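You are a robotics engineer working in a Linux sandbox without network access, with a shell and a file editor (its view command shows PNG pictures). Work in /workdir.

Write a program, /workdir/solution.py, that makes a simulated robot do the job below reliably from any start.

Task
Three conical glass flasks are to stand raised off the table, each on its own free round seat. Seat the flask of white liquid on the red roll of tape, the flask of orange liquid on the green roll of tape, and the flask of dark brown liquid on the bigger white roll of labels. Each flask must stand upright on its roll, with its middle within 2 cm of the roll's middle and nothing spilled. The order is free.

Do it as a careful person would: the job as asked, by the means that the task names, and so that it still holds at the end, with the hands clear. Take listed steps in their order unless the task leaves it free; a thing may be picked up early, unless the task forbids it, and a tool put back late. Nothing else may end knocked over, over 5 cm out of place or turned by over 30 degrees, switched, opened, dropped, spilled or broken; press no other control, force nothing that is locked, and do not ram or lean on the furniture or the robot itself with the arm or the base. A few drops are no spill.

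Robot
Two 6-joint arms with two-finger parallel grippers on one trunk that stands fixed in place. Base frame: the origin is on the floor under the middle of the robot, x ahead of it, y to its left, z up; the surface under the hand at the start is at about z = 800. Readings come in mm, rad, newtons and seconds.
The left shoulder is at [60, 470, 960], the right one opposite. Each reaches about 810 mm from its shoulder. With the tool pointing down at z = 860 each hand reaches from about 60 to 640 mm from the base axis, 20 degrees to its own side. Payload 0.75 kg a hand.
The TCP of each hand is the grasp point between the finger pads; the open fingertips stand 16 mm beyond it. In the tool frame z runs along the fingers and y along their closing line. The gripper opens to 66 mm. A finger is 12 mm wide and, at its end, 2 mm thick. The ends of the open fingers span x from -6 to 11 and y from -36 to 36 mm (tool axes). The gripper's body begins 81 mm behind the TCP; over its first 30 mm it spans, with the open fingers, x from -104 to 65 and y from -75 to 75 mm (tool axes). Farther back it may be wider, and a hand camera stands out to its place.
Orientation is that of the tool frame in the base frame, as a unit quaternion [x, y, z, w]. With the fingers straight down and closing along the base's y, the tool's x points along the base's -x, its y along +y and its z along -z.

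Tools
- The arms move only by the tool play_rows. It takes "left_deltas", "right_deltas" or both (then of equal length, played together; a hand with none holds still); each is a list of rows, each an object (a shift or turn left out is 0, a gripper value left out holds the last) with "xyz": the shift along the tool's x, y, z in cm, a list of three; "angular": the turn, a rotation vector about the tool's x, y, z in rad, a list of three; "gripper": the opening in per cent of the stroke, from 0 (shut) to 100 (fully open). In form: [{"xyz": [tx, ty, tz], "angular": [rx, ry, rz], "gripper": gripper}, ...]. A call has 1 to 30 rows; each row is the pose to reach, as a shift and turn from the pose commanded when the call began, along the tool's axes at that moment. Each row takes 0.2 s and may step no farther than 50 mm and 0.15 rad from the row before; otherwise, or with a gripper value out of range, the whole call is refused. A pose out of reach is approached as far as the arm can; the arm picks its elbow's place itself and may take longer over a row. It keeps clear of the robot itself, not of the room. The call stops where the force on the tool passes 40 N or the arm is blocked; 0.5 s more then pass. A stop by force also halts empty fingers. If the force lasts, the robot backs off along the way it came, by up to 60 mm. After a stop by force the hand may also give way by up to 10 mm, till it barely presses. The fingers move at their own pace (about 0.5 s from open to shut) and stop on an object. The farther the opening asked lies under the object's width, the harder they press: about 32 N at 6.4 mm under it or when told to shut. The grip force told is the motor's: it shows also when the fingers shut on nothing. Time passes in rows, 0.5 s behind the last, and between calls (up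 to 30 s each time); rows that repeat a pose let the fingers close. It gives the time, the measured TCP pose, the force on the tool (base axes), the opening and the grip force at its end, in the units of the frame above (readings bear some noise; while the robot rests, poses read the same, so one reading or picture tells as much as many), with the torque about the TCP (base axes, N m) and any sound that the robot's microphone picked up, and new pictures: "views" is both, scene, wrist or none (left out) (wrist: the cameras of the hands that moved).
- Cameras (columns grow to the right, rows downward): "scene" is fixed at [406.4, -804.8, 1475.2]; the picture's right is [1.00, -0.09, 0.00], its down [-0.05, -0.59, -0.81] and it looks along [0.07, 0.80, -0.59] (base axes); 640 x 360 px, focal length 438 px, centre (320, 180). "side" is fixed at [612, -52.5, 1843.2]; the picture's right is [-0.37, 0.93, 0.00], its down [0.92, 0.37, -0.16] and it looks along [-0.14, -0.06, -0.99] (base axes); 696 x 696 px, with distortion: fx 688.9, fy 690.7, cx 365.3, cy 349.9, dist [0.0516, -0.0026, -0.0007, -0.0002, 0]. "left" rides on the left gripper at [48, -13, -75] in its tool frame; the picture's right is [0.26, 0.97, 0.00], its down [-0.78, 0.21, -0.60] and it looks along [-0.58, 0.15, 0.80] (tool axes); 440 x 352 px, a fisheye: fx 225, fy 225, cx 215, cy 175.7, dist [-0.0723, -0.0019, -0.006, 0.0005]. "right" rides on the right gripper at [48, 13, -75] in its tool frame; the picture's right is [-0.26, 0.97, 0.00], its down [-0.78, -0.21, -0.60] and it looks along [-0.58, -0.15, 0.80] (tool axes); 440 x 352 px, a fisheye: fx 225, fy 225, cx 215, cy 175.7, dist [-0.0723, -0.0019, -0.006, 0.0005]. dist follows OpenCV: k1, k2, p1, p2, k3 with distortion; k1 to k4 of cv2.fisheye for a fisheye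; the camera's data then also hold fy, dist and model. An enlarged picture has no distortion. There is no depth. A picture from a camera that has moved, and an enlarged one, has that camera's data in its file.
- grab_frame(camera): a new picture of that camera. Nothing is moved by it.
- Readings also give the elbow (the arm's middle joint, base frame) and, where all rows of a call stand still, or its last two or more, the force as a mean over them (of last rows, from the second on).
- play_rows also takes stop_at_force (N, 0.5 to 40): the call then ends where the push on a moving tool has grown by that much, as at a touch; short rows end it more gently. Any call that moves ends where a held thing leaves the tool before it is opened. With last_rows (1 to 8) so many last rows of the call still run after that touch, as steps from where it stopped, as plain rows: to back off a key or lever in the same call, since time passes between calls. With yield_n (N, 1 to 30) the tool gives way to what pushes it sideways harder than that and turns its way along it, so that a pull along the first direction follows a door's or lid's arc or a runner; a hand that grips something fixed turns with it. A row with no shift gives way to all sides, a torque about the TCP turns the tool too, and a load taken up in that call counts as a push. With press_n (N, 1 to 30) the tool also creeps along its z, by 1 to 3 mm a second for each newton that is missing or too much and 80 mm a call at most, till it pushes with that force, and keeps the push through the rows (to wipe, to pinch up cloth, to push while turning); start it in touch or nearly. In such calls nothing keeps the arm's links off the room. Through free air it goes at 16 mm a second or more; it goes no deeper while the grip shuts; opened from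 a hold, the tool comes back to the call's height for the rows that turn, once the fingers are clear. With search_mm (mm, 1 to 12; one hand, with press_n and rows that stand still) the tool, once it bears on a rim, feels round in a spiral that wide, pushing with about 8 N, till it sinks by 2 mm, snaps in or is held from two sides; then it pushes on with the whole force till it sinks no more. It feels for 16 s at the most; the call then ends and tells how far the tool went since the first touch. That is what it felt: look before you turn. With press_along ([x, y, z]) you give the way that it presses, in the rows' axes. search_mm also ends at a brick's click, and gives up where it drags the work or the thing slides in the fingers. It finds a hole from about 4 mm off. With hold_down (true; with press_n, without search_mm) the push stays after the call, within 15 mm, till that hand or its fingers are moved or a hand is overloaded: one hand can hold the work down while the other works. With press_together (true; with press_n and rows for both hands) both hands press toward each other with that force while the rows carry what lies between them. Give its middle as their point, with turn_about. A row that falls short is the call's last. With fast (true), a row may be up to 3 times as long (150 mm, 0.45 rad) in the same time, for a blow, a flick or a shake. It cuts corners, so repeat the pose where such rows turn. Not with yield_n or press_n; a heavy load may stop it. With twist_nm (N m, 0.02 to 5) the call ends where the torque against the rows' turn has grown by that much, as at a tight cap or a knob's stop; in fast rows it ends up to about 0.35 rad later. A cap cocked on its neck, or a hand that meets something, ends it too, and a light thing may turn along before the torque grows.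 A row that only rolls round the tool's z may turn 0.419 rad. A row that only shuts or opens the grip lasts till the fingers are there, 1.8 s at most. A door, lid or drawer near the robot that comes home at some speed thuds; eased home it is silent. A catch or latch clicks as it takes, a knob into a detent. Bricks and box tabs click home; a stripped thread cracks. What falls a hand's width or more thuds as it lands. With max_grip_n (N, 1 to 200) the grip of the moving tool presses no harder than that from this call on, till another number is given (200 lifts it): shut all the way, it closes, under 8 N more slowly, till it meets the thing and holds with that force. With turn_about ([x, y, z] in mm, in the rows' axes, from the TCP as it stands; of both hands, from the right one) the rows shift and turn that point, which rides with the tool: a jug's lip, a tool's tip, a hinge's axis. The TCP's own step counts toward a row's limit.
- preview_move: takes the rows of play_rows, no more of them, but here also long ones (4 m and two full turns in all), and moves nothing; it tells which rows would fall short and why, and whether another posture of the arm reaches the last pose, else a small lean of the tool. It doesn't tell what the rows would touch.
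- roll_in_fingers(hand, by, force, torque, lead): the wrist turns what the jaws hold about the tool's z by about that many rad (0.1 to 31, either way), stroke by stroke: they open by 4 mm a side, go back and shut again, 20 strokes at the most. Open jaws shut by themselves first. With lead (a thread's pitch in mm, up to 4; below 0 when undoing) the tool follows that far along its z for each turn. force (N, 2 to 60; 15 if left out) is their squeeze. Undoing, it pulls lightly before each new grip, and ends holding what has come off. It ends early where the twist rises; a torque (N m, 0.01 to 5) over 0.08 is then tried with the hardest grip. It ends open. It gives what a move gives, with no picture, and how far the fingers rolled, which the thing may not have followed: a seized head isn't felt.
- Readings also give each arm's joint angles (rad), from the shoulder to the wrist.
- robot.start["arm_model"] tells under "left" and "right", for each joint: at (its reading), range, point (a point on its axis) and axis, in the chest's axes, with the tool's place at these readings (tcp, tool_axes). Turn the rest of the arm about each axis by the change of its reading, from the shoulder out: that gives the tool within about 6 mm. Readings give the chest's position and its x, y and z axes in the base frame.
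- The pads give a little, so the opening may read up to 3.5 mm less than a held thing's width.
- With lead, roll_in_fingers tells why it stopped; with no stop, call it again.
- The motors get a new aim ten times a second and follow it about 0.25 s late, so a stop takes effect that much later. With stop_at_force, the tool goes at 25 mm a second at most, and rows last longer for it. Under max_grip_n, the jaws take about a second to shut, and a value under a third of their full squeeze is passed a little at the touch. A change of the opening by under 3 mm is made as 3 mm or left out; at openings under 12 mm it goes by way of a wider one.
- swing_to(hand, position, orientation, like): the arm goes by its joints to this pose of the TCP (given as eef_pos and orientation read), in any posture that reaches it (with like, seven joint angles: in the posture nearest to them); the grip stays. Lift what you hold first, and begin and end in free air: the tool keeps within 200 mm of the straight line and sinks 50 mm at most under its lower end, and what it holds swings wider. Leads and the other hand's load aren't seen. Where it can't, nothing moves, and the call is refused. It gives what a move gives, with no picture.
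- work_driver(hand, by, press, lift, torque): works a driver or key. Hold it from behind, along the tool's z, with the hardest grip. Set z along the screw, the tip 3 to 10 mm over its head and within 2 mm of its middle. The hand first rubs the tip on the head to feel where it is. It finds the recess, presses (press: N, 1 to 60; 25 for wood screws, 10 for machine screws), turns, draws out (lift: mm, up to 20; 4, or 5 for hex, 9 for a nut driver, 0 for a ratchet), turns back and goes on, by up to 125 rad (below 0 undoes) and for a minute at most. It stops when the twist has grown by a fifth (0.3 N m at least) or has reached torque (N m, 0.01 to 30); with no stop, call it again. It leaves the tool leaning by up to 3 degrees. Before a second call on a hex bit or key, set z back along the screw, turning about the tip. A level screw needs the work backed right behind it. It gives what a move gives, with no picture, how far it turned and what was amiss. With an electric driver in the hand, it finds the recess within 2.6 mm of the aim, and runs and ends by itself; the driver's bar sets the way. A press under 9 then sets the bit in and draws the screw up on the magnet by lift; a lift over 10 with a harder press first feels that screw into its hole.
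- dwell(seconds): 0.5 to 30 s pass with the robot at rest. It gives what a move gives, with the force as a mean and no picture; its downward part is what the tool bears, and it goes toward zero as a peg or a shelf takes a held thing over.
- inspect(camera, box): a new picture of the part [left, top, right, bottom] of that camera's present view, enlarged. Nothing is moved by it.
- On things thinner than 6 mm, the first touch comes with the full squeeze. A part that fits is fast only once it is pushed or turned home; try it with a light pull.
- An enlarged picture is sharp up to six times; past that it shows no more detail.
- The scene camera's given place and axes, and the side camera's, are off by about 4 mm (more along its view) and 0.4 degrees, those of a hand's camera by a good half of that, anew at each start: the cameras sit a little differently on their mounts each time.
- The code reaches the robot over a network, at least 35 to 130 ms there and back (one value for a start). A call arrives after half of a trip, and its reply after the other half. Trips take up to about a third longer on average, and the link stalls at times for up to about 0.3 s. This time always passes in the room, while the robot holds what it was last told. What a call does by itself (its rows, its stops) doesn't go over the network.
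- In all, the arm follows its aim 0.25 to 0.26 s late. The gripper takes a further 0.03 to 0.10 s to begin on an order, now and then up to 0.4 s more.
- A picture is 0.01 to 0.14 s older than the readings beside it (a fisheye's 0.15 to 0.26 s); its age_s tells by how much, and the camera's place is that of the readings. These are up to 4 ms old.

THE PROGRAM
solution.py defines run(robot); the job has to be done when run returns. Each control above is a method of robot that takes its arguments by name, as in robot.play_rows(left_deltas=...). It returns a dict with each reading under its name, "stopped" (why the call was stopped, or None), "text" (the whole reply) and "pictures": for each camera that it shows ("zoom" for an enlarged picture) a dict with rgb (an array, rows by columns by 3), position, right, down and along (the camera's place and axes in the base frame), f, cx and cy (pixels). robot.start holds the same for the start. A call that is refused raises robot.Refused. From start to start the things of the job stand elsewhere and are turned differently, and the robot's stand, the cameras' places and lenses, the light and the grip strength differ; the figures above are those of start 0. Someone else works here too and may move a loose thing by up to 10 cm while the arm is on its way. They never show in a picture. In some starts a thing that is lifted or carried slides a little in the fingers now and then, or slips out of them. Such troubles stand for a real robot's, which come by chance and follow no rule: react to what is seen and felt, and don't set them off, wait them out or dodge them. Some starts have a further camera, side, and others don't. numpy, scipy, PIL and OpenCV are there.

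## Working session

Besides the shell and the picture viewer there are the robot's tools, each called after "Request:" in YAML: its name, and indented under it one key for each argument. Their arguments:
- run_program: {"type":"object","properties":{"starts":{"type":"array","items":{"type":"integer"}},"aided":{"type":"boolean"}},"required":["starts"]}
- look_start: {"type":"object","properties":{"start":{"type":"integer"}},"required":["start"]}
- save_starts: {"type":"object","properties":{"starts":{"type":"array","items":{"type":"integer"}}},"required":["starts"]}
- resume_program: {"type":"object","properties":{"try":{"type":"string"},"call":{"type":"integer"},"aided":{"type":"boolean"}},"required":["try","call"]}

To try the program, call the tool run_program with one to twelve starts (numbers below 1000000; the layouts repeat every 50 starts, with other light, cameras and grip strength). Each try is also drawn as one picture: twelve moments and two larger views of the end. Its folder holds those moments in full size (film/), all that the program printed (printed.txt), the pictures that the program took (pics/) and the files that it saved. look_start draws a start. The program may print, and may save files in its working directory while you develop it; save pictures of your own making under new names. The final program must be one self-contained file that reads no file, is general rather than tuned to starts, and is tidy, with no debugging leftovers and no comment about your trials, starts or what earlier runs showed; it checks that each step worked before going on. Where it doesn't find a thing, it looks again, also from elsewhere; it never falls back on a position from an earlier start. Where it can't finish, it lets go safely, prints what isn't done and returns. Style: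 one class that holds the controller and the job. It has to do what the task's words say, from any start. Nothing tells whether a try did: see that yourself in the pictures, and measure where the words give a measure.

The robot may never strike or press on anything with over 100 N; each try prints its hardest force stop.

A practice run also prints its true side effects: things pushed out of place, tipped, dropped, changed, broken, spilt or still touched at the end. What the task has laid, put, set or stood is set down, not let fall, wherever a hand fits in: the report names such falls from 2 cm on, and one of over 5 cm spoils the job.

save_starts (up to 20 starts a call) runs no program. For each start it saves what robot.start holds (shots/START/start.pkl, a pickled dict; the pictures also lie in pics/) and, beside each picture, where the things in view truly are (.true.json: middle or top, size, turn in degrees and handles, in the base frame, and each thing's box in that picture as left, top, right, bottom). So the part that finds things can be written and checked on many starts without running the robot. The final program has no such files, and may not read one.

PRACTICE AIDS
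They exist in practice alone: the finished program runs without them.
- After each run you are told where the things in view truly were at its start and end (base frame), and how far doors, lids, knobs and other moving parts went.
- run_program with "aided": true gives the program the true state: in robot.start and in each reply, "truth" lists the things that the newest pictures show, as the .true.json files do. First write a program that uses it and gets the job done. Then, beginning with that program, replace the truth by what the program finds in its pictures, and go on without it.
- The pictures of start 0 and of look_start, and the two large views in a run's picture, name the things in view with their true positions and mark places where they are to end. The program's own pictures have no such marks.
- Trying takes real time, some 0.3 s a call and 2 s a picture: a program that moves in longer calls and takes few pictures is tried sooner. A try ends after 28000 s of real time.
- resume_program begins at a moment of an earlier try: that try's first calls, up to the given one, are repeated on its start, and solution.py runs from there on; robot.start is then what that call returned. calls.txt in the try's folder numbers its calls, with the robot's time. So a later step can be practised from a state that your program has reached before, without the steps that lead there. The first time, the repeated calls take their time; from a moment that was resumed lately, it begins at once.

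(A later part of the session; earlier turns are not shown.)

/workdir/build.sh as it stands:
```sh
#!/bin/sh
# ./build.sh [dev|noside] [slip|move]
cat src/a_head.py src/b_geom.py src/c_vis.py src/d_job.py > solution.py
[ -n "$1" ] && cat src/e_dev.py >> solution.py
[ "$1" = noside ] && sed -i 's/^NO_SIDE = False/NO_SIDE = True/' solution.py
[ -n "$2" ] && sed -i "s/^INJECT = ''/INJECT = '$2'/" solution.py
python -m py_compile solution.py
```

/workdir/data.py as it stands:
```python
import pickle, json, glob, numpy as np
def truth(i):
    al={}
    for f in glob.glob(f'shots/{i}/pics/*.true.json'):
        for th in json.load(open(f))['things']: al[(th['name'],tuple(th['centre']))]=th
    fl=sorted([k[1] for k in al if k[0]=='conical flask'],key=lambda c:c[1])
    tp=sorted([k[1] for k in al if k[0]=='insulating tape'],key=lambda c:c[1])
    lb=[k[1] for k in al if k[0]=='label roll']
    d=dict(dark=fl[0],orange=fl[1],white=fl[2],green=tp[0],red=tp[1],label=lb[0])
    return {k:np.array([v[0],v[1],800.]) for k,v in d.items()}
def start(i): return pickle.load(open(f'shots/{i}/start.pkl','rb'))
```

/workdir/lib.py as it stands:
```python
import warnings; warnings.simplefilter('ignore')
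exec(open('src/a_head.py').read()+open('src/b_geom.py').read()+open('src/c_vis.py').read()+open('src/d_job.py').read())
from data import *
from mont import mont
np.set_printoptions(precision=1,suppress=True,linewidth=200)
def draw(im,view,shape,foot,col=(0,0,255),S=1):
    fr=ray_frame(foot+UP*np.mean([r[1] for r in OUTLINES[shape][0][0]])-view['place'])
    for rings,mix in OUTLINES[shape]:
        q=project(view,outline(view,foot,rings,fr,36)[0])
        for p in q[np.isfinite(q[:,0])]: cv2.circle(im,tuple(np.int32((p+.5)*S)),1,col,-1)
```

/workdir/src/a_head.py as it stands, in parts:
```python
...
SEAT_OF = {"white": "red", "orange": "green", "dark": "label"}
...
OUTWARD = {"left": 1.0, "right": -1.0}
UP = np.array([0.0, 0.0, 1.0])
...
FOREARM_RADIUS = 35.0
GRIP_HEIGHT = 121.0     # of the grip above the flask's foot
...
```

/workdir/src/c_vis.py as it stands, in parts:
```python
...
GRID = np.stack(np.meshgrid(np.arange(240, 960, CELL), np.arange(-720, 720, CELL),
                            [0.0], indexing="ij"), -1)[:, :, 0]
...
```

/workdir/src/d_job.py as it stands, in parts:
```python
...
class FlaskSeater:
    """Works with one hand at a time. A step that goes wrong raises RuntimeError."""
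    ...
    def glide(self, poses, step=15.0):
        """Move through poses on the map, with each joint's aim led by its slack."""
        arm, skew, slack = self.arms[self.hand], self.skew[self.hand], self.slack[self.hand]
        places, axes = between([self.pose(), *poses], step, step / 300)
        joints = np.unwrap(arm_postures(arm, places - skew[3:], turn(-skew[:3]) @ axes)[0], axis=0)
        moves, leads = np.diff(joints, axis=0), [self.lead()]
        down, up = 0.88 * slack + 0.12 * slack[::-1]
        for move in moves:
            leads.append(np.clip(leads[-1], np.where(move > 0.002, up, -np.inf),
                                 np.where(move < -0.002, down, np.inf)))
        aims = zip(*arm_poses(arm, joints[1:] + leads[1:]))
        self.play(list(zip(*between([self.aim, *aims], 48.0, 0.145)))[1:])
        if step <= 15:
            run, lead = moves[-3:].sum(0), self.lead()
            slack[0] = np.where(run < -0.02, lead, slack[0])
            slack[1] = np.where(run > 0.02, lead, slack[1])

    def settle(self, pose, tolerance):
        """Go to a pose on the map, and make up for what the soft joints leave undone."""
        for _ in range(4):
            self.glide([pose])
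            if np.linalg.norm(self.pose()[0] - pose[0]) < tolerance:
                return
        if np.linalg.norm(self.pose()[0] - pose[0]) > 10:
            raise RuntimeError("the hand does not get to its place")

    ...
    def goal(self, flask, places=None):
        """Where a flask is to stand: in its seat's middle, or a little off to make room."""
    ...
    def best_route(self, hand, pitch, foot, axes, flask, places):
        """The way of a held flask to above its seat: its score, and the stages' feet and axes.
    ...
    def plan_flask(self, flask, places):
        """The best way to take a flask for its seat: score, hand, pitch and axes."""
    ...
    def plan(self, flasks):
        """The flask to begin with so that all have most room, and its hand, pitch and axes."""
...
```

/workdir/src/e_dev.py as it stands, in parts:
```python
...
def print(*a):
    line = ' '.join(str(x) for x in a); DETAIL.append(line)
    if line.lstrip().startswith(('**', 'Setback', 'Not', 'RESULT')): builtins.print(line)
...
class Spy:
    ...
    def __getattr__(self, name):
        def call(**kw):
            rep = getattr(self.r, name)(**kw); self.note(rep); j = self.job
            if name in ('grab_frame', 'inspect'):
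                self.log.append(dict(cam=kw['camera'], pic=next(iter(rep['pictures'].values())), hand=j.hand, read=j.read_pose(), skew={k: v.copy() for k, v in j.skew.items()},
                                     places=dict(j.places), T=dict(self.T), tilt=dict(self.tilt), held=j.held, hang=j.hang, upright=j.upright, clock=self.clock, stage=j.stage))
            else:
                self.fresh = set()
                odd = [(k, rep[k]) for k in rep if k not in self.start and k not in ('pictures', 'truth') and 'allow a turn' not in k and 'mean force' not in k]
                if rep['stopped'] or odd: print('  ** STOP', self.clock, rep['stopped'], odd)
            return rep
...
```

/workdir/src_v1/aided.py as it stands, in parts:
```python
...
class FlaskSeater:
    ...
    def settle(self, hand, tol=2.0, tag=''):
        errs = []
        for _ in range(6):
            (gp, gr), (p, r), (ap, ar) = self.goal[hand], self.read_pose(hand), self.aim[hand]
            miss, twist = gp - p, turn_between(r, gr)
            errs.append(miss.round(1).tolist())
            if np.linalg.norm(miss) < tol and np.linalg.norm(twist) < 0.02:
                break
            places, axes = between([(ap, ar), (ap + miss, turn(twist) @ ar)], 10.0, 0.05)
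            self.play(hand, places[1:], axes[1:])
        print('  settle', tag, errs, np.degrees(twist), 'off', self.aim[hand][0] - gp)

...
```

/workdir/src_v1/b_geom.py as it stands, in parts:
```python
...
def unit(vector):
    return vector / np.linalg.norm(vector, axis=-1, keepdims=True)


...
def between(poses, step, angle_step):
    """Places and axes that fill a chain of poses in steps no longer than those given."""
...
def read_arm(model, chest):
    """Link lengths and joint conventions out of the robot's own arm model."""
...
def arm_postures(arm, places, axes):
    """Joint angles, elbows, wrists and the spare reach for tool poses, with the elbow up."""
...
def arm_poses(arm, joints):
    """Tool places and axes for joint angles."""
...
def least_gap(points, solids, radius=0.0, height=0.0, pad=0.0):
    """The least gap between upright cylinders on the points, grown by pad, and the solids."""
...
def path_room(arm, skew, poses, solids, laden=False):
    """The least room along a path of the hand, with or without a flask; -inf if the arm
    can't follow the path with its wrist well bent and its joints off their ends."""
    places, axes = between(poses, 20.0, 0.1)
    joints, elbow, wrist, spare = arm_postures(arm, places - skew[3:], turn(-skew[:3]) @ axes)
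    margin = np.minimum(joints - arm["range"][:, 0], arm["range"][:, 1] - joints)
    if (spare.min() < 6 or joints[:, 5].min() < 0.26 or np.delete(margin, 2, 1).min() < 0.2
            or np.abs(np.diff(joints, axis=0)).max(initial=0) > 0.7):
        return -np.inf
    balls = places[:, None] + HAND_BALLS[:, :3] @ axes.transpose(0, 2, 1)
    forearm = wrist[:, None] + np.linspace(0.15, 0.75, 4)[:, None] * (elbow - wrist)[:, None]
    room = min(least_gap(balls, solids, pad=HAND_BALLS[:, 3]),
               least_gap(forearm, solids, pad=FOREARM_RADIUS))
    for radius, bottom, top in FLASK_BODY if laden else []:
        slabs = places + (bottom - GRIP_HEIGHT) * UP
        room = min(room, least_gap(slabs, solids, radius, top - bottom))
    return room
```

Request:
run_program:
  starts: [28,29,30,31,32,33,34,35]
  aided: true

```text
start 28: the program ran to its end; ended at 184 s after 190 calls; force stops 0; side effects: none; picture: runs/013_start28/film.png
truly, at the start (base frame, mm): conical flask middle [420.0, 150.0, 872.0], turned -180.0 degrees; insulating tape middle [645.0, 222.0, 809.0], turned -103.0 degrees; conical flask middle [420.0, 0.0, 872.0], turned -180.0 degrees; insulating tape middle [652.0, 64.0, 809.0], turned -58.0 degrees; conical flask middle [420.0, -150.0, 872.0], turned -180.0 degrees; label roll middle [674.0, -115.0, 820.0], turned 73.0 degrees
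truly, at the end (base frame, mm): conical flask middle [646.0, 224.0, 891.0], turned -162.0 degrees; insulating tape middle [650.0, 222.0, 809.0], turned -103.0 degrees; conical flask middle [653.0, 66.0, 891.0], turned -169.0 degrees; insulating tape middle [656.0, 62.0, 809.0], turned -58.0 degrees; conical flask middle [668.0, -115.0, 912.0], turned 172.0 degrees; label roll middle [674.0, -115.0, 820.0], turned 73.0 degrees; cross screwdriver middle [550.0, -500.0, 815.0], turned -170.0 degrees; pliers middle [550.0, -428.0, 808.0], turned -5.0 degrees
  ** SLID white [-18.1   0.3   6.7] t 28.1
Setback of the left hand: the flask has slid in the fingers
  ** SLID dark [-17.3   0.    5.1] t 134.6
Setback of the right hand: the flask has slid in the fingers
  ** SLID dark [ 2.9 -0.2 -7.2] t 135.8
RESULT white: 4 (est 1) z 19 tilt 0; orange: 5 (est 2) z 19 tilt 0; dark: 6 (est 5) z 40 tilt 0; t 183.7

start 29: the program ran to its end; ended at 132 s after 137 calls; force stops 0; side effects: none; picture: runs/013_start29/film.png
truly, at the start (base frame, mm): conical flask middle [420.0, 150.0, 872.0], turned 180.0 degrees; insulating tape middle [664.0, 161.0, 809.0], turned -35.0 degrees; conical flask middle [420.0, 0.0, 872.0], turned 180.0 degrees; insulating tape middle [539.0, 93.0, 809.0], turned 27.0 degrees; conical flask middle [420.0, -150.0, 872.0], turned 180.0 degrees; label roll middle [608.0, -130.0, 820.0], turned 23.0 degrees
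truly, at the end (base frame, mm): conical flask middle [669.0, 159.0, 891.0], turned -167.0 degrees; insulating tape middle [664.0, 162.0, 809.0], turned -36.0 degrees; conical flask middle [540.0, 92.0, 891.0], turned -170.0 degrees; insulating tape middle [540.0, 95.0, 809.0], turned 25.0 degrees; conical flask middle [609.0, -125.0, 912.0], turned 170.0 degrees; label roll middle [608.0, -130.0, 820.0], turned 23.0 degrees; cross screwdriver middle [550.0, -500.0, 815.0], turned -170.0 degrees; pliers middle [550.0, -428.0, 808.0], turned -5.0 degrees
RESULT white: 6 (est 7) z 19 tilt 0; orange: 3 (est 3) z 19 tilt 0; dark: 5 (est 4) z 40 tilt 0; t 131.5

start 30: the program ran to its end; ended at 130 s after 138 calls; force stops 0; side effects: none; picture: runs/013_start30/film.png
truly, at the start (base frame, mm): conical flask middle [420.0, 150.0, 872.0], turned -180.0 degrees; insulating tape middle [656.0, 173.0, 809.0], turned -154.0 degrees; conical flask middle [420.0, 0.0, 872.0], turned -180.0 degrees; insulating tape middle [545.0, -43.0, 809.0], turned -161.0 degrees; conical flask middle [420.0, -150.0, 872.0], turned -180.0 degrees; label roll middle [652.0, -202.0, 820.0], turned 81.0 degrees
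truly, at the end (base frame, mm): conical flask middle [659.0, 174.0, 891.0], turned -168.0 degrees; insulating tape middle [656.0, 173.0, 809.0], turned -154.0 degrees; conical flask middle [550.0, -41.0, 891.0], turned 170.0 degrees; insulating tape middle [545.0, -41.0, 809.0], turned -162.0 degrees; conical flask middle [651.0, -206.0, 912.0], turned 156.0 degrees; label roll middle [652.0, -202.0, 820.0], turned 80.0 degrees; cross screwdriver middle [550.0, -500.0, 815.0], turned -170.0 degrees; pliers middle [550.0, -428.0, 808.0], turned -5.0 degrees
RESULT white: 3 (est 3) z 19 tilt 0; orange: 5 (est 5) z 19 tilt 0; dark: 4 (est 6) z 40 tilt 0; t 130.3

start 31: the program ran to its end; ended at 131 s after 134 calls; force stops 0; side effects: none; picture: runs/013_start31/film.png
truly, at the start (base frame, mm): conical flask middle [420.0, 150.0, 872.0], turned -180.0 degrees; insulating tape middle [520.0, 124.0, 809.0], turned -137.0 degrees; conical flask middle [420.0, 0.0, 872.0], turned -180.0 degrees; insulating tape middle [578.0, -26.0, 809.0], turned -53.0 degrees; conical flask middle [420.0, -150.0, 872.0], turned -180.0 degrees; label roll middle [595.0, -207.0, 820.0], turned -3.0 degrees; pliers middle [550.0, -428.0, 808.0], turned -5.0 degrees
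truly, at the end (base frame, mm): conical flask middle [521.0, 123.0, 891.0], turned -176.0 degrees; insulating tape middle [521.0, 124.0, 809.0], turned -138.0 degrees; conical flask middle [576.0, -29.0, 891.0], turned 169.0 degrees; insulating tape middle [578.0, -27.0, 809.0], turned -53.0 degrees; conical flask middle [600.0, -211.0, 912.0], turned 164.0 degrees; label roll middle [595.0, -207.0, 820.0], turned -3.0 degrees; cross screwdriver middle [550.0, -500.0, 815.0], turned -170.0 degrees; pliers middle [550.0, -428.0, 808.0], turned -5.0 degrees
RESULT white: 1 (est 2) z 19 tilt 0; orange: 3 (est 2) z 19 tilt 0; dark: 6 (est 6) z 40 tilt 0; t 131.1

start 32: the program ran to its end; ended at 153 s after 163 calls; force stops 0; side effects: none; picture: runs/013_start32/film.png
truly, at the start (base frame, mm): conical flask middle [470.0, 150.0, 872.0], turned 180.0 degrees; insulating tape middle [544.0, 279.0, 809.0], turned 129.0 degrees; conical flask middle [470.0, 0.0, 872.0], turned 180.0 degrees; insulating tape middle [637.0, -36.0, 809.0], turned 164.0 degrees; conical flask middle [470.0, -150.0, 872.0], turned 180.0 degrees; label roll middle [656.0, -208.0, 820.0], turned -55.0 degrees
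truly, at the end (base frame, mm): conical flask middle [543.0, 280.0, 891.0], turned -161.0 degrees; insulating tape middle [547.0, 277.0, 809.0], turned 128.0 degrees; conical flask middle [635.0, -37.0, 891.0], turned 177.0 degrees; insulating tape middle [638.0, -36.0, 809.0], turned 164.0 degrees; conical flask middle [652.0, -207.0, 912.0], turned 165.0 degrees; label roll middle [656.0, -208.0, 820.0], turned -55.0 degrees; cross screwdriver middle [600.0, -500.0, 815.0], turned -170.0 degrees; pliers middle [600.0, -428.0, 808.0], turned -5.0 degrees
  ** SLID white [-17.6  -0.3  -0.6] t 27.9
Setback of the left hand: the flask has slid in the fingers
RESULT white: 5 (est 1) z 19 tilt 0; orange: 3 (est 2) z 19 tilt 0; dark: 4 (est 2) z 40 tilt 0; t 153.1

start 33: the program ran to its end; ended at 183 s after 192 calls; force stops 0; side effects: none; picture: runs/013_start33/film.png
truly, at the start (base frame, mm): conical flask middle [420.0, 100.0, 872.0], turned 180.0 degrees; insulating tape middle [548.0, 182.0, 809.0], turned 154.0 degrees; conical flask middle [420.0, -50.0, 872.0], turned 180.0 degrees; insulating tape middle [528.0, -141.0, 809.0], turned -146.0 degrees; conical flask middle [420.0, -200.0, 872.0], turned 180.0 degrees; label roll middle [529.0, -342.0, 820.0], turned -47.0 degrees; pliers middle [550.0, -478.0, 808.0], turned -5.0 degrees
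truly, at the end (base frame, mm): conical flask middle [550.0, 178.0, 891.0], turned -165.0 degrees; insulating tape middle [549.0, 182.0, 809.0], turned 153.0 degrees; conical flask middle [525.0, -147.0, 891.0], turned 165.0 degrees; insulating tape middle [529.0, -141.0, 809.0], turned -146.0 degrees; conical flask middle [529.0, -343.0, 912.0], turned 146.0 degrees; label roll middle [529.0, -342.0, 820.0], turned -47.0 degrees; pliers middle [550.0, -478.0, 808.0], turned -5.0 degrees; cross screwdriver middle [550.0, -550.0, 815.0], turned -170.0 degrees
  ** SLID dark [-20.1  -0.9   6.7] t 70.3
Setback of the right hand: the flask has slid in the fingers
  ** SLID dark [-11.9  -0.3   6.9] t 98.4
Setback of the right hand: the flask has slid in the fingers
RESULT white: 4 (est 3) z 19 tilt 0; orange: 7 (est 6) z 19 tilt 0; dark: 1 (est 3) z 40 tilt 0; t 183.2

start 34: the program ran to its end; ended at 135 s after 130 calls; force stops 0; side effects: none; picture: runs/013_start34/film.png
truly, at the start (base frame, mm): conical flask middle [420.0, 100.0, 872.0], turned -180.0 degrees; insulating tape middle [643.0, 61.0, 809.0], turned -172.0 degrees; conical flask middle [420.0, -50.0, 872.0], turned -180.0 degrees; insulating tape middle [527.0, 30.0, 809.0], turned 68.0 degrees; conical flask middle [420.0, -200.0, 872.0], turned -180.0 degrees; label roll middle [555.0, -99.0, 820.0], turned 11.0 degrees
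truly, at the end (base frame, mm): conical flask middle [642.0, 59.0, 891.0], turned -170.0 degrees; insulating tape middle [645.0, 62.0, 809.0], turned -173.0 degrees; conical flask middle [525.0, 28.0, 891.0], turned -168.0 degrees; insulating tape middle [528.0, 30.0, 809.0], turned 67.0 degrees; conical flask middle [554.0, -101.0, 912.0], turned 180.0 degrees; label roll middle [555.0, -99.0, 820.0], turned 11.0 degrees; pliers middle [550.0, -478.0, 808.0], turned -5.0 degrees; cross screwdriver middle [550.0, -550.0, 815.0], turned -170.0 degrees
RESULT white: 4 (est 1) z 19 tilt 0; orange: 4 (est 2) z 19 tilt 0; dark: 2 (est 1) z 40 tilt 0; t 134.5

start 35: the program ran to its end; ended at 207 s after 190 calls; force stops 0; side effects: none; picture: runs/013_start35/film.png
truly, at the start (base frame, mm): conical flask middle [420.0, 150.0, 872.0], turned 180.0 degrees; insulating tape middle [692.0, 101.0, 809.0], turned -160.0 degrees; conical flask middle [420.0, 0.0, 872.0], turned 180.0 degrees; insulating tape middle [537.0, -85.0, 809.0], turned 49.0 degrees; conical flask middle [420.0, -150.0, 872.0], turned 180.0 degrees; label roll middle [675.0, -101.0, 820.0], turned 85.0 degrees
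truly, at the end (base frame, mm): conical flask middle [692.0, 99.0, 891.0], turned 177.0 degrees; insulating tape middle [694.0, 100.0, 809.0], turned -161.0 degrees; conical flask middle [540.0, -82.0, 891.0], turned 168.0 degrees; insulating tape middle [538.0, -84.0, 809.0], turned 49.0 degrees; conical flask middle [676.0, -103.0, 912.0], turned 180.0 degrees; label roll middle [675.0, -101.0, 820.0], turned 85.0 degrees; cross screwdriver middle [550.0, -500.0, 815.0], turned -170.0 degrees; pliers middle [550.0, -428.0, 808.0], turned -5.0 degrees
  ** SLID orange [-11.    0.7   4. ] t 118.5
Setback of the right hand: the flask has slid in the fingers
  ** SLID orange [-17.5  -0.2   9.1] t 152.6
Setback of the right hand: the flask has slid in the fingers
RESULT white: 2 (est 4) z 19 tilt 0; orange: 3 (est 4) z 19 tilt 0; dark: 2 (est 4) z 40 tilt 0; t 206.6
```

```bash
cd /workdir; ./build.sh noside move
```

```text
(no output)
```

Request:
run_program:
  starts: [36,37,38,39]
  aided: true

```text
start 36: the program ran to its end; ended at 199 s after 194 calls; force stops 1, the hardest at 40 N; side effects: none; picture: runs/014_start36/film.png
truly, at the start (base frame, mm): conical flask middle [420.0, 150.0, 872.0], turned 180.0 degrees; insulating tape middle [598.0, 193.0, 809.0], turned -108.0 degrees; conical flask middle [420.0, 0.0, 872.0], turned 180.0 degrees; insulating tape middle [584.0, 56.0, 809.0], turned 144.0 degrees; conical flask middle [420.0, -150.0, 872.0], turned 180.0 degrees; label roll middle [531.0, -62.0, 820.0], turned 0.0 degrees
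truly, at the end (base frame, mm): conical flask middle [599.0, 191.0, 891.0], turned -166.0 degrees; insulating tape middle [601.0, 192.0, 809.0], turned -107.0 degrees; conical flask middle [583.0, 54.0, 891.0], turned -169.0 degrees; insulating tape middle [584.0, 57.0, 809.0], turned 144.0 degrees; conical flask middle [534.0, -62.0, 912.0], turned 180.0 degrees; label roll middle [531.0, -62.0, 820.0], turned 0.0 degrees; cross screwdriver middle [550.0, -500.0, 815.0], turned -170.0 degrees; pliers middle [550.0, -428.0, 808.0], turned -5.0 degrees
', '1, the hardest at 40 N')]
  ** STOP 142.9 None [('stops so far', '1, the hardest at 40 N')]
  ** STOP 143.7 None [('stops so far', '1, the hardest at 40 N')]
  ** STOP 144.5 None [('stops so far', '1, the hardest at 40 N')]
  ** STOP 145.4 None [('stops so far', '1, the hardest at 40 N')]
  ** STOP 146.9 None [('stops so far', '1, the hardest at 40 N')]
  ** STOP 147.9 None [('stops so far', '1, the hardest at 40 N')]
  ** STOP 149.3 None [('stops so far', '1, the hardest at 40 N')]
  ** STOP 154.3 None [('stops so far', '1, the hardest at 40 N')]
  ** INJECT move label [-15.3  15.    0. ]
  ** STOP 155.7 None [('stops so far', '1, the hardest at 40 N')]
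  ** STOP 158.9 None [('stops so far', '1, the hardest at 40 N')]
  ** MAP JUMP label [515.7 -47.  800. ] -> [532.  -66.2 800. ] err [ 1.  -4.2  0. ] t 158.9
Setback of the right hand: the label roll has moved
  ** STOP 160.2 None [('stops so far', '1, the hardest at 40 N')]
  ** STOP 163.4 None [('stops so far', '1, the hardest at 40 N')]
  ** STOP 164.8 None [('stops so far', '1, the hardest at 40 N')]
  ** STOP 168.0 None [('stops so far', '1, the hardest at 40 N')]
  ** STOP 171.1 None [('stops so far', '1, the hardest at 40 N')]
  ** STOP 173.3 None [('stops so far', '1, the hardest at 40 N')]
  ** STOP 175.2 None [('stops so far', '1, the hardest at 40 N')]
  ** STOP 176.9 None [('stops so far', '1, the hardest at 40 N')]
  ** STOP 177.8 None [('stops so far', '1, the hardest at 40 N')]
  ** STOP 179.6 None [('stops so far', '1, the hardest at 40 N')]
  ** STOP 181.4 None [('stops so far', '1, the hardest at 40 N')]
  ** STOP 183.1 None [('stops so far', '1, the hardest at 40 N')]
  ** STOP 184.0 None [('stops so far', '1, the hardest at 40 N')]
  ** STOP 186.2 None [('stops so far', '1, the hardest at 40 N')]
  ** STOP 187.4 None [('stops so far', '1, the hardest at 40 N')]
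  ** STOP 188.2 None [('stops so far', '1, the hardest at 40 N')]
  ** STOP 189.2 None [('stops so far', '1, the hardest at 40 N')]
  ** STOP 189.9 None [('stops so far', '1, the hardest at 40 N')]
  ** STOP 190.7 None [('stops so far', '1, the hardest at 40 N')]
  ** STOP 192.0 None [('stops so far', '1, the hardest at 40 N')]
  ** STOP 193.0 None [('stops so far', '1, the hardest at 40 N')]
  ** STOP 194.6 None [('stops so far', '1, the hardest at 40 N')]
  ** STOP 199.0 None [('stops so far', '1, the hardest at 40 N')]
RESULT white: 2 (est 2) z 19 tilt 0; orange: 3 (est 1) z 19 tilt 0; dark: 3 (est 4) z 40 tilt 0; t 199.0

start 37: the program ran to its end; ended at 206 s after 197 calls; force stops 0; side effects: none; picture: runs/014_start37/film.png
truly, at the start (base frame, mm): conical flask middle [420.0, 150.0, 872.0], turned 180.0 degrees; insulating tape middle [502.0, 248.0, 809.0], turned 124.0 degrees; conical flask middle [420.0, 0.0, 872.0], turned 180.0 degrees; insulating tape middle [627.0, 24.0, 809.0], turned 58.0 degrees; conical flask middle [420.0, -150.0, 872.0], turned 180.0 degrees; label roll middle [621.0, -101.0, 820.0], turned 147.0 degrees
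truly, at the end (base frame, mm): conical flask middle [500.0, 249.0, 891.0], turned -164.0 degrees; insulating tape middle [502.0, 248.0, 809.0], turned 125.0 degrees; conical flask middle [625.0, 24.0, 891.0], turned -176.0 degrees; insulating tape middle [625.0, 22.0, 809.0], turned 58.0 degrees; conical flask middle [621.0, -107.0, 912.0], turned 171.0 degrees; label roll middle [621.0, -101.0, 820.0], turned 147.0 degrees; cross screwdriver middle [550.0, -500.0, 815.0], turned -170.0 degrees; pliers middle [550.0, -428.0, 808.0], turned -5.0 degrees
  ** INJECT move white [81.4 -3.5  0. ]
  ** MAP JUMP white [501.4 146.5 800. ] -> [421.1 148.8 800. ] err [ 1.1 -1.2  0. ] t 14.0
Setback of the left hand: the flask of white liquid has moved
  ** INJECT move green [ 42.9 -40.3   0.5]
  ** MAP JUMP green [669.9 -16.3 800. ] -> [625.5  21.2 800. ] err [-1.5 -2.8  0.5] t 60.5
Setback of the right hand: the green tape has moved
Setback of the right hand: there is no way to the green tape
  ** SLID orange [-16.5  -0.8   8.8] t 109.8
Setback of the left hand: the flask has slid in the fingers
  ** INJECT move dark [ 73.  -18.7   0. ]
  ** MAP JUMP dark [ 493.  -168.7  800. ] -> [ 419.3 -150.7  800. ] err [-0.7 -0.7  0. ] t 165.3
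Setback of the right hand: the flask of dark brown liquid has moved
RESULT white: 2 (est 2) z 19 tilt 0; orange: 2 (est 2) z 19 tilt 0; dark: 6 (est 5) z 40 tilt 0; t 205.6

start 38: the program ran to its end; ended at 155 s after 149 calls; force stops 0; side effects: none; picture: runs/014_start38/film.png
truly, at the start (base frame, mm): conical flask middle [420.0, 100.0, 872.0], turned -180.0 degrees; insulating tape middle [521.0, 240.0, 809.0], turned 97.0 degrees; conical flask middle [420.0, -50.0, 872.0], turned -180.0 degrees; insulating tape middle [578.0, -1.0, 809.0], turned -115.0 degrees; conical flask middle [420.0, -200.0, 872.0], turned -180.0 degrees; label roll middle [667.0, -239.0, 820.0], turned 34.0 degrees
truly, at the end (base frame, mm): conical flask middle [519.0, 239.0, 891.0], turned -156.0 degrees; insulating tape middle [519.0, 238.0, 809.0], turned 98.0 degrees; conical flask middle [579.0, 0.0, 891.0], turned 174.0 degrees; insulating tape middle [580.0, 0.0, 809.0], turned -114.0 degrees; conical flask middle [667.0, -239.0, 912.0], turned 166.0 degrees; label roll middle [667.0, -239.0, 820.0], turned 34.0 degrees; pliers middle [550.0, -478.0, 808.0], turned -5.0 degrees; cross screwdriver middle [550.0, -550.0, 815.0], turned -170.0 degrees
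  ** INJECT move white [51.3 30.8  0. ]
  ** MAP JUMP white [471.3 130.8 800. ] -> [413.8  93.7 800. ] err [-6.2 -6.3  0. ] t 14.3
Setback of the left hand: the flask of white liquid has moved
  ** INJECT move orange [-34.7 -33.1   0. ]
  ** MAP JUMP orange [385.3 -83.1 800. ] -> [413.2 -57.7 800. ] err [-6.8 -7.7  0. ] t 63.4
Setback of the right hand: the flask of orange liquid has moved
  ** INJECT move dark [-5.6 67.6  0. ]
  ** MAP JUMP dark [ 414.4 -132.4  800. ] -> [ 412.6 -208.8  800. ] err [-7.4 -8.8  0. ] t 112.1
Setback of the right hand: the flask of dark brown liquid has moved
RESULT white: 1 (est 1) z 19 tilt 0; orange: 1 (est 3) z 19 tilt 0; dark: 0 (est 1) z 40 tilt 0; t 154.8

start 39: the program ran to its end; ended at 154 s after 148 calls; force stops 0; side effects: none; picture: runs/014_start39/film.png
truly, at the start (base frame, mm): conical flask middle [470.0, 200.0, 872.0], turned 180.0 degrees; insulating tape middle [581.0, 150.0, 809.0], turned 52.0 degrees; conical flask middle [470.0, 50.0, 872.0], turned 180.0 degrees; insulating tape middle [614.0, 5.0, 809.0], turned 36.0 degrees; conical flask middle [470.0, -100.0, 872.0], turned 180.0 degrees; label roll middle [608.0, -150.0, 820.0], turned -164.0 degrees
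truly, at the end (base frame, mm): conical flask middle [577.0, 153.0, 891.0], turned -179.0 degrees; insulating tape middle [579.0, 147.0, 809.0], turned 52.0 degrees; conical flask middle [613.0, 11.0, 891.0], turned 178.0 degrees; insulating tape middle [613.0, 4.0, 809.0], turned 37.0 degrees; conical flask middle [611.0, -142.0, 912.0], turned 171.0 degrees; label roll middle [608.0, -150.0, 820.0], turned -164.0 degrees; cross screwdriver middle [600.0, -450.0, 815.0], turned -170.0 degrees; pliers middle [600.0, -378.0, 808.0], turned -5.0 degrees
  ** INJECT move dark [-51.7  22.5   0. ]
  ** MAP JUMP dark [418.3 -77.5 800. ] -> [ 469.9 -107.7  800. ] err [-0.1 -7.7  0. ] t 14.5
Setback of the right hand: the flask of dark brown liquid has moved
  ** INJECT move green [-0.5 13.2  0.5]
  ** MAP JUMP green [613.5  18.2 800. ] -> [612.7  -4.4 800. ] err [-1.3 -9.4  0.5] t 66.0
Setback of the right hand: the green tape has moved
  ** INJECT move red [ 78.3 -32.5   0.5]
  ** MAP JUMP red [659.3 117.5 800. ] -> [580.9 139.2 800. ] err [ -0.1 -10.8   0.5] t 114.0
Setback of the left hand: the red tape has moved
RESULT white: 6 (est 5) z 19 tilt 0; orange: 7 (est 5) z 19 tilt 0; dark: 9 (est 6) z 40 tilt 0; t 154.4
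```

```bash
cd /workdir; sed -i "s/and 'mean force' not in k\]/and 'mean force' not in k and 'so far' not in k]/" src/e_dev.py; grep -v "STOP.*None" runs/014_start36/detail.txt | grep -B22 -A8 "STOP" | cut -c1-220; echo; grep -B14 -A5 "no way" runs/014_start37/detail.txt | cut -c1-220; tail -n +1 runs/014_start36/calls.txt | head -3 | cut -c1-200
```

```text
PLAN orange left pitch 30 head -17 t 57.6 cpu 0.2
  ** MAP JUMP green [652.   61.7 800. ] -> [584.8  51.9 800. ] err [ 0.8 -4.1  0.5] t 63.1
Setback of the left hand: the green tape has moved
MAP red[599 189 800]e[-2 -3] white[600 190 819]e[ 1 -1] green[585  52 800]e[ 1 -4] orange[421  -3 800]e[ 1 -3] label[532 -66 800]e[ 1 -4] dark[ 421 -153  800]e[ 1 -3]
PLAN orange right pitch 30 head 16 t 68.4 cpu 0.2
  look 15 rot [3.2 3.  1.3] shift [ 4.5  4.8 15.2] green:1 orange:1 white:1
  settle [-1.6  2.1 -1.5]
  look 6 rot [4.2 3.  1.3] shift [-7.2  3.  -0.9] dark:2 label:2 orange:1 white:1
  settle [-2.5 -1.3 -3.9]
  look 4 rot [3.8 2.4 1.6] shift [-9.3  3.  -2.4] label:1 orange:1 white:1
  settle [-0.2 -0.9 -1.7]
  look 4 rot [3.6 2.2 1.6] shift [-9.1  4.5 -1.9] green:1 label:1 orange:0 white:1
  hold w 33.4 neck [ 2.2 -0.7 -2.6]  slid 2.3 foot [421.5  -1.4 803.1] t 83.0 zerr 2.1 tilt 1
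  settle [ -0.4   0.5 -12.7] [ -0.9  -0.9 -12.7] [-0.2 -1.6 -4.5]
  hold w 33.4 neck [ 2.2 -0.8 -2.6]  slid 0.1 foot [420.4  -4.2 811.5] t 85.5 zerr 1.5 tilt 1
    follow [0.8 1.7 0. ] missing  rel err [ 0.4  0.5 -0. ] tilt 1
  settle [-0.4 -1.6 -1.7]
  hold w 33.4 neck [ 2.  -0.7 -2.6]  slid 0.2 foot [457.1  53.1 814.1] t 87.5 zerr 0.1 tilt 1
    follow [0.7 0.6 0. ] missing  rel err [ 0.9  0.8 -0.4] tilt 1
  settle [-0.9 -0.  -1. ]
  hold w 33.4 neck [ 2.4 -0.5 -3.5]  slid 1.1 foot [493.2 109.8 815.9] t 89.6 zerr -3.1 tilt 1
    follow [ 0.9 -0.5  0. ] missing  rel err [ 0.4 -0.6 -3.6] tilt 1
  ** STOP 92.2 stopped in row 1 (right hand): the force on the tool passed its limit at 40 N (the readings are from after the stop); the commanded pose is now the measured one [('stops so far', '1, the hardest at 40 N'),
  settle [ 0.5 -0.7 -7.5]
Setback of the right hand: stopped in row 1 (right hand): the force on the tool passed its limit at 40 N (the readings are from after the stop); the commanded pose is now the measured one
  hold w 33.4 neck [ 2.  -0.6 -2.7]  slid 1.0 foot [495.2 105.3 825.2] t 93.3 zerr -3.8 tilt 2
  down [16.3 17.2 13.9 11.6  4.7  4.5  1.8 -1.3 -2.2 -2.4] xy [-89.   54.7]
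  glide [ 1.5  1.8 13. ]
MAP red[599 189 800]e[-2 -3] white[600 190 819]e[ 1 -1] green[585  52 800]e[ 1 -4] orange[497 107 800]e[ 1 -3] label[532 -66 800]e[ 1 -4] dark[ 421 -153  800]e[ 1 -3]
PLAN orange right pitch 30 head 29 t 112.2 cpu 0.2
  look 15 rot [3.8 2.9 0.9] shift [ 8.6  3.3 17.1] green:1 orange:1 white:1

MAP red[502 245 800]e[-0 -3] white[502 247 819]e[ 2 -2] green[670 -16 800]e[ 43 -40] orange[420  -1 800]e[ 0 -1] label[ 619 -104  800]e[-2 -3] dark[ 419 -151  800]e[-1 -1]
PLAN orange right pitch 20 head 17 t 55.1 cpu 0.3
  ** MAP JUMP green [669.9 -16.3 800. ] -> [625.5  21.2 800. ] err [-1.5 -2.8  0.5] t 60.5
Setback of the right hand: the green tape has moved
MAP red[502 245 800]e[-0 -3] white[502 247 819]e[ 2 -2] green[625  21 800]e[-2 -3] orange[420  -1 800]e[ 0 -1] label[ 619 -104  800]e[-2 -3] dark[ 419 -151  800]e[-1 -1]
PLAN orange right pitch 30 head 17 t 65.6 cpu 0.1
  look 15 rot [-0.4  2.7 -0.2] shift [10.2  4.2 18.5] green:1 label:2 orange:1 white:1
  settle [-0.7  0.6 -1.7]
  look 6 rot [ 0.7  0.6 -0.4] shift [-3.4  1.8  4.2] dark:4 label:1 orange:1 white:1
  settle [-2.9 -4.2 -5.5] [ 1.4  0.4 -1.1]
  look 4 rot [ 0.4 -0.1 -0.3] shift [-4.5  1.5  0.7] green:0 label:0 orange:0 white:1
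  settle [-0.1  0.8 -0.2]
  look 4 rot [ 0.5 -0.1 -0.3] shift [-7.5  0.2  3.2] green:1 label:0 orange:0 white:1
  hold w 31.7 neck [-1.1  0.5  0.3]  slid 3.8 foot [417.3   0.3 801.4] t 80.9 zerr 0.4 tilt 1
Setback of the right hand: there is no way to the green tape
  hold w 31.7 neck [-1.1  0.5  0.3]  slid 0.0 foot [417.7   0.2 801.4] t 82.1 zerr 0.4 tilt 1
  down [1.1 1.1] xy [-207.3  -20.2]
  glide [  1.1  -0.6 -17.1]
MAP red[502 245 800]e[-0 -3] white[502 247 819]e[ 2 -2] green[625  21 800]e[-2 -3] orange[421   1 800]e[-0 -1] label[ 619 -104  800]e[-2 -3] dark[ 419 -151  800]e[-1 -1]
PLAN orange left pitch 30 head -16 t 93.0 cpu 0.1
1 1.8 s swing_to
2 4.1 s swing_to
3 6.1 s swing_to
```

```bash
cd /workdir; cat > dbg_reach.py <<'E'
from lib import *
s=start(36); ch=np.array(s['chest position']); arms={h:read_arm(s['arm_model'][h],ch) for h in OUTWARD}
print({k:np.round(v,2) for k,v in arms['right'].items() if k!='range'})
def spare(l):
    p,a=arm_poses(arms[l['hand']],l['q'][None]); return arm_postures(arms[l['hand']],p,a)[3][0],p[0]
L=pickle.load(open('runs/014_start36/leads.pkl','rb'))
for l in L:
    if l['held']=='orange' and l['stage']=='': print(l['hand'],'%.0f'%spare(l)[0],spare(l)[1],np.round(l['q']*57.3),np.round(l['lead']*1000),l['err'])
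S=[]
for run in sorted(glob.glob('runs/01[0-4]_*')):
    L=pickle.load(open(run+'/leads.pkl','rb'))
    for f in SEAT_OF:
        x=[spare(l)[0] for l in L if l['held']==f]
        if x: S.append(min(x))
print(np.sort(S).round()[:50],len(S))
E
python dbg_reach.py; sed -n '/ 8[5-9]\.. s\| 9[0-3]\.. s/p' runs/014_start36/calls.txt | cut -c1-200
```

```text
{'shoulder': array([  60., -470.,  960.]), 'upper': np.float64(305.82), 'fore': np.float64(299.98), 'hand': np.float64(199.72), 'crank': np.float64(0.2), 'sense': np.float64(1.0)}
right 130 [431.   -5.9 922.3] [ 65.  34.   0.  88. -78.  45. -79.] [ -2. -31.   0. -11.  -2.   2.  -1.] [ -0.4   0.5 -12.7]
right 131 [430.4  -7.1 923. ] [ 65.  33.   0.  88. -78.  45. -80.] [ -1. -49.   0.   1.  -3.   8.  -1.] [ -0.9  -0.9 -12.7]
right 130 [431.2  -7.4 931.3] [ 65.  33.   0.  88. -78.  45. -80.] [ -2. -56.   0. -11. -15.   1.   7.] [-0.2 -1.6 -4.5]
right 78 [467.6  46.2 933.6] [ 63.  42.   0.  70. -70.  41. -94.] [ -3.  -8.   0. -24.   0.  -1.  -8.] [-0.4 -1.6 -1.7]
right 21 [503.1 103.8 935.3] [  61.   56.    0.   42.  -54.   41. -118.] [ -4.  -7.   0. -29.   2.   0.  -5.] [-0.9 -0.  -1. ]
right 17 [504.7 103.7 946.8] [  61.   57.    0.   39.  -51.   44. -122.] [ -2. -55.   0. -26.  -4.  -2.  -5.] [ 0.5 -0.7 -7.5]
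right 25 [503.  102.1 914.7] [  61.   58.    0.   44.  -59.   40. -112.] [ -2. -42.   0.  -9.  -2.  -1.   2.] [-0.4 -0.4 -9.3]
right 25 [502.8 102.1 915.4] [  61.   57.    0.   44.  -59.   40. -112.] [ -2. -55.   0.  -0.  -6.  -0.   3.] [-0.5 -0.4 -9.8]
right 25 [502.8 101.9 915.7] [  61.   57.    0.   44.  -59.   40. -112.] [ -1. -63.   0.  -8.  -5.   3.  -2.] [-0.2 -1.2 -9.1]
right 25 [503.2 101.7 919. ] [  61.   57.    0.   44.  -59.   40. -113.] [  1. -67.   0. -16.  -9.   3.   5.] [ 0.3 -1.5 -5.1]
right 24 [500.9 102.2 925.3] [  61.   57.    0.   44.  -59.   41. -112.] [  3. -64.   0. -18. -11.   3.   3.] [ 0.6 -0.8  1. ]
right 24 [498.9 102.1 926.4] [  62.   57.    0.   44.  -60.   42. -111.] [  4. -10.   0. -16.  -7.   3.  -3.] [ 1.  -0.2  3. ]
right 23 [495.6 101.2 923. ] [  62.   57.    0.   43.  -58.   44. -114.] [  1. -51.   0. -32.   5.   6. -14.] [ -2.4  -0.8 -22.2]
right 22 [496.7 102.7 940. ] [  62.   56.    0.   42.  -57.   44. -115.] [ -1. -57.   0. -32.   2.   5. -11.] [-1.6  0.7 -4.9]
right 24 [521.3  85.5 936.7] [  59.   56.    0.   43.  -56.   42. -116.] [ -0. -65.   0.  -5.  -2.  -2.  -9.] [ 0.9 -2.  -7.6]
right 22 [521.5  89.1 948.6] [  59.   55.    0.   42.  -56.   41. -116.] [  3. -68.   0. -12. -10.  -4.   5.] [1.3 1.2 4.2]
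right 22 [521.5  88.5 950.6] [  59.   55.    0.   43.  -56.   41. -116.] [  4. -66.   0.   5. -11.  -4.   4.] [1.5 0.9 6.9]
right 24 [519.4  87.4 945.3] [  59.   55.    0.   44.  -57.   41. -116.] [  3. -12.   0.  -2.  -7.  -2.  -2.] [-0.9  0.  -0.1]
right 20 [588.2  44.9 947.6] [  51.   56.    0.   41.  -51.   36. -125.] [ -2. -11.   0. -19.  -3.  -7.  -2.] [-0.7  1.5  3.8]
[ 8. 10. 12. 13. 14. 14. 15. 15. 17. 17. 18. 18. 19. 19. 19. 20. 20. 21. 21. 22. 22. 22. 22. 23. 23. 23. 23. 25. 25. 25. 29. 31. 31. 39. 42. 43. 43. 45. 45. 46. 47. 51. 52. 53. 54. 55. 56. 59. 61.
 63.] 96
75 85.5 s play_rows
76 85.5 s grab_frame
77 85.7 s grab_frame
78 87.5 s play_rows
79 87.6 s grab_frame
80 87.7 s grab_frame
81 89.6 s play_rows
82 89.7 s grab_frame
83 89.8 s grab_frame
84 91.0 s play_rows
85 92.2 s play_rows
86 93.3 s dwell
87 93.3 s grab_frame
```

```bash
cd /workdir; python - <<'E'
def sub(a,b):
    global s
    assert a in s,a
    s=s.replace(a,b)
s=open('src/b_geom.py').read()
sub('''    """The least room along a path of the hand, with or without a flask; -inf if the arm
    can't follow the path with its wrist well bent and its joints off their ends."""''','''    """The least room along a path of the hand, with or without a flask. Little spare reach
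    counts as little room, and a path that the arm can't follow at ease gives -inf."""''')
sub('''               least_gap(forearm, solids, pad=FOREARM_RADIUS))''','''               least_gap(forearm, solids, pad=FOREARM_RADIUS), 8 + 0.4 * spare.min())''')
open('src/b_geom.py','w').write(s)
s=open('src/d_job.py').read()
sub('''np.where(run < -0.02, lead, slack[0])''','''np.where(run < -0.02, lead, np.minimum(slack[0], lead))''')
sub('''np.where(run > 0.02, lead, slack[1])''','''np.where(run > 0.02, lead, np.maximum(slack[1], lead))''')
sub('''        for _ in range(4):
            self.glide([pose])''','''        for _ in range(6):
            self.glide([pose])''')
open('src/d_job.py','w').write(s)
E
cat > test_plan.py <<'E'
from lib import *
import time
class R: pass
rows=[]; t=time.time()
for i in range(50):
    r=R(); r.start=start(i); j=FlaskSeater(r); j.places=truth(i); todo=list(SEAT_OF)
    j.free=np.float32(np.linalg.norm(GRID-(j.places["orange"]+[330,0,0])*[1,1,0],axis=-1)-38)
    while todo:
        f,h,p,a=j.plan(todo); sc=j.plan_flask(f,j.places)[0]; s,route=j.best_route(h,p,j.places[f],a,f,j.places)
        P,A=between([(x+GRIP_HEIGHT*UP,y) for x,y in route],10,.1); q,_,_,sp=arm_postures(j.arms[h],P,A)
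        rows.append((sc,np.degrees(p),route[0][0][2]-800,sp.min(),np.degrees(q[:,5].min()),np.degrees(np.abs(np.diff(q[:,4])).max()),np.degrees(np.arccos(min(1,abs(unit(route[4][0]-route[3][0])@route[4][1][:,1]))))))
        todo.remove(f); j.places[f]=j.goal(f)
for k,c in zip('score pitch level spare wrist rollstep cross'.split(),np.array(rows).T): print(k,np.percentile(c,[0,2,10,50,90,98,100]))
print(time.time()-t)
E
python test_plan.py
```

```text
score [13.4 20.1 25.8 29.2 31.3 32.1 32.7]
pitch [30. 30. 30. 30. 30. 30. 38.]
level [16. 16. 16. 16. 16. 16. 35.]
spare [ 22.7  30.9  37.3  71.2 131.1 175.5 197.6]
wrist [17.  18.7 20.6 34.5 43.2 43.5 44.1]
rollstep [0.8 1.1 1.3 2.3 3.5 4.1 4.4]
cross [ 0.  15.  15.  15.  30.  60.3 75. ]
38.371114015579224
```

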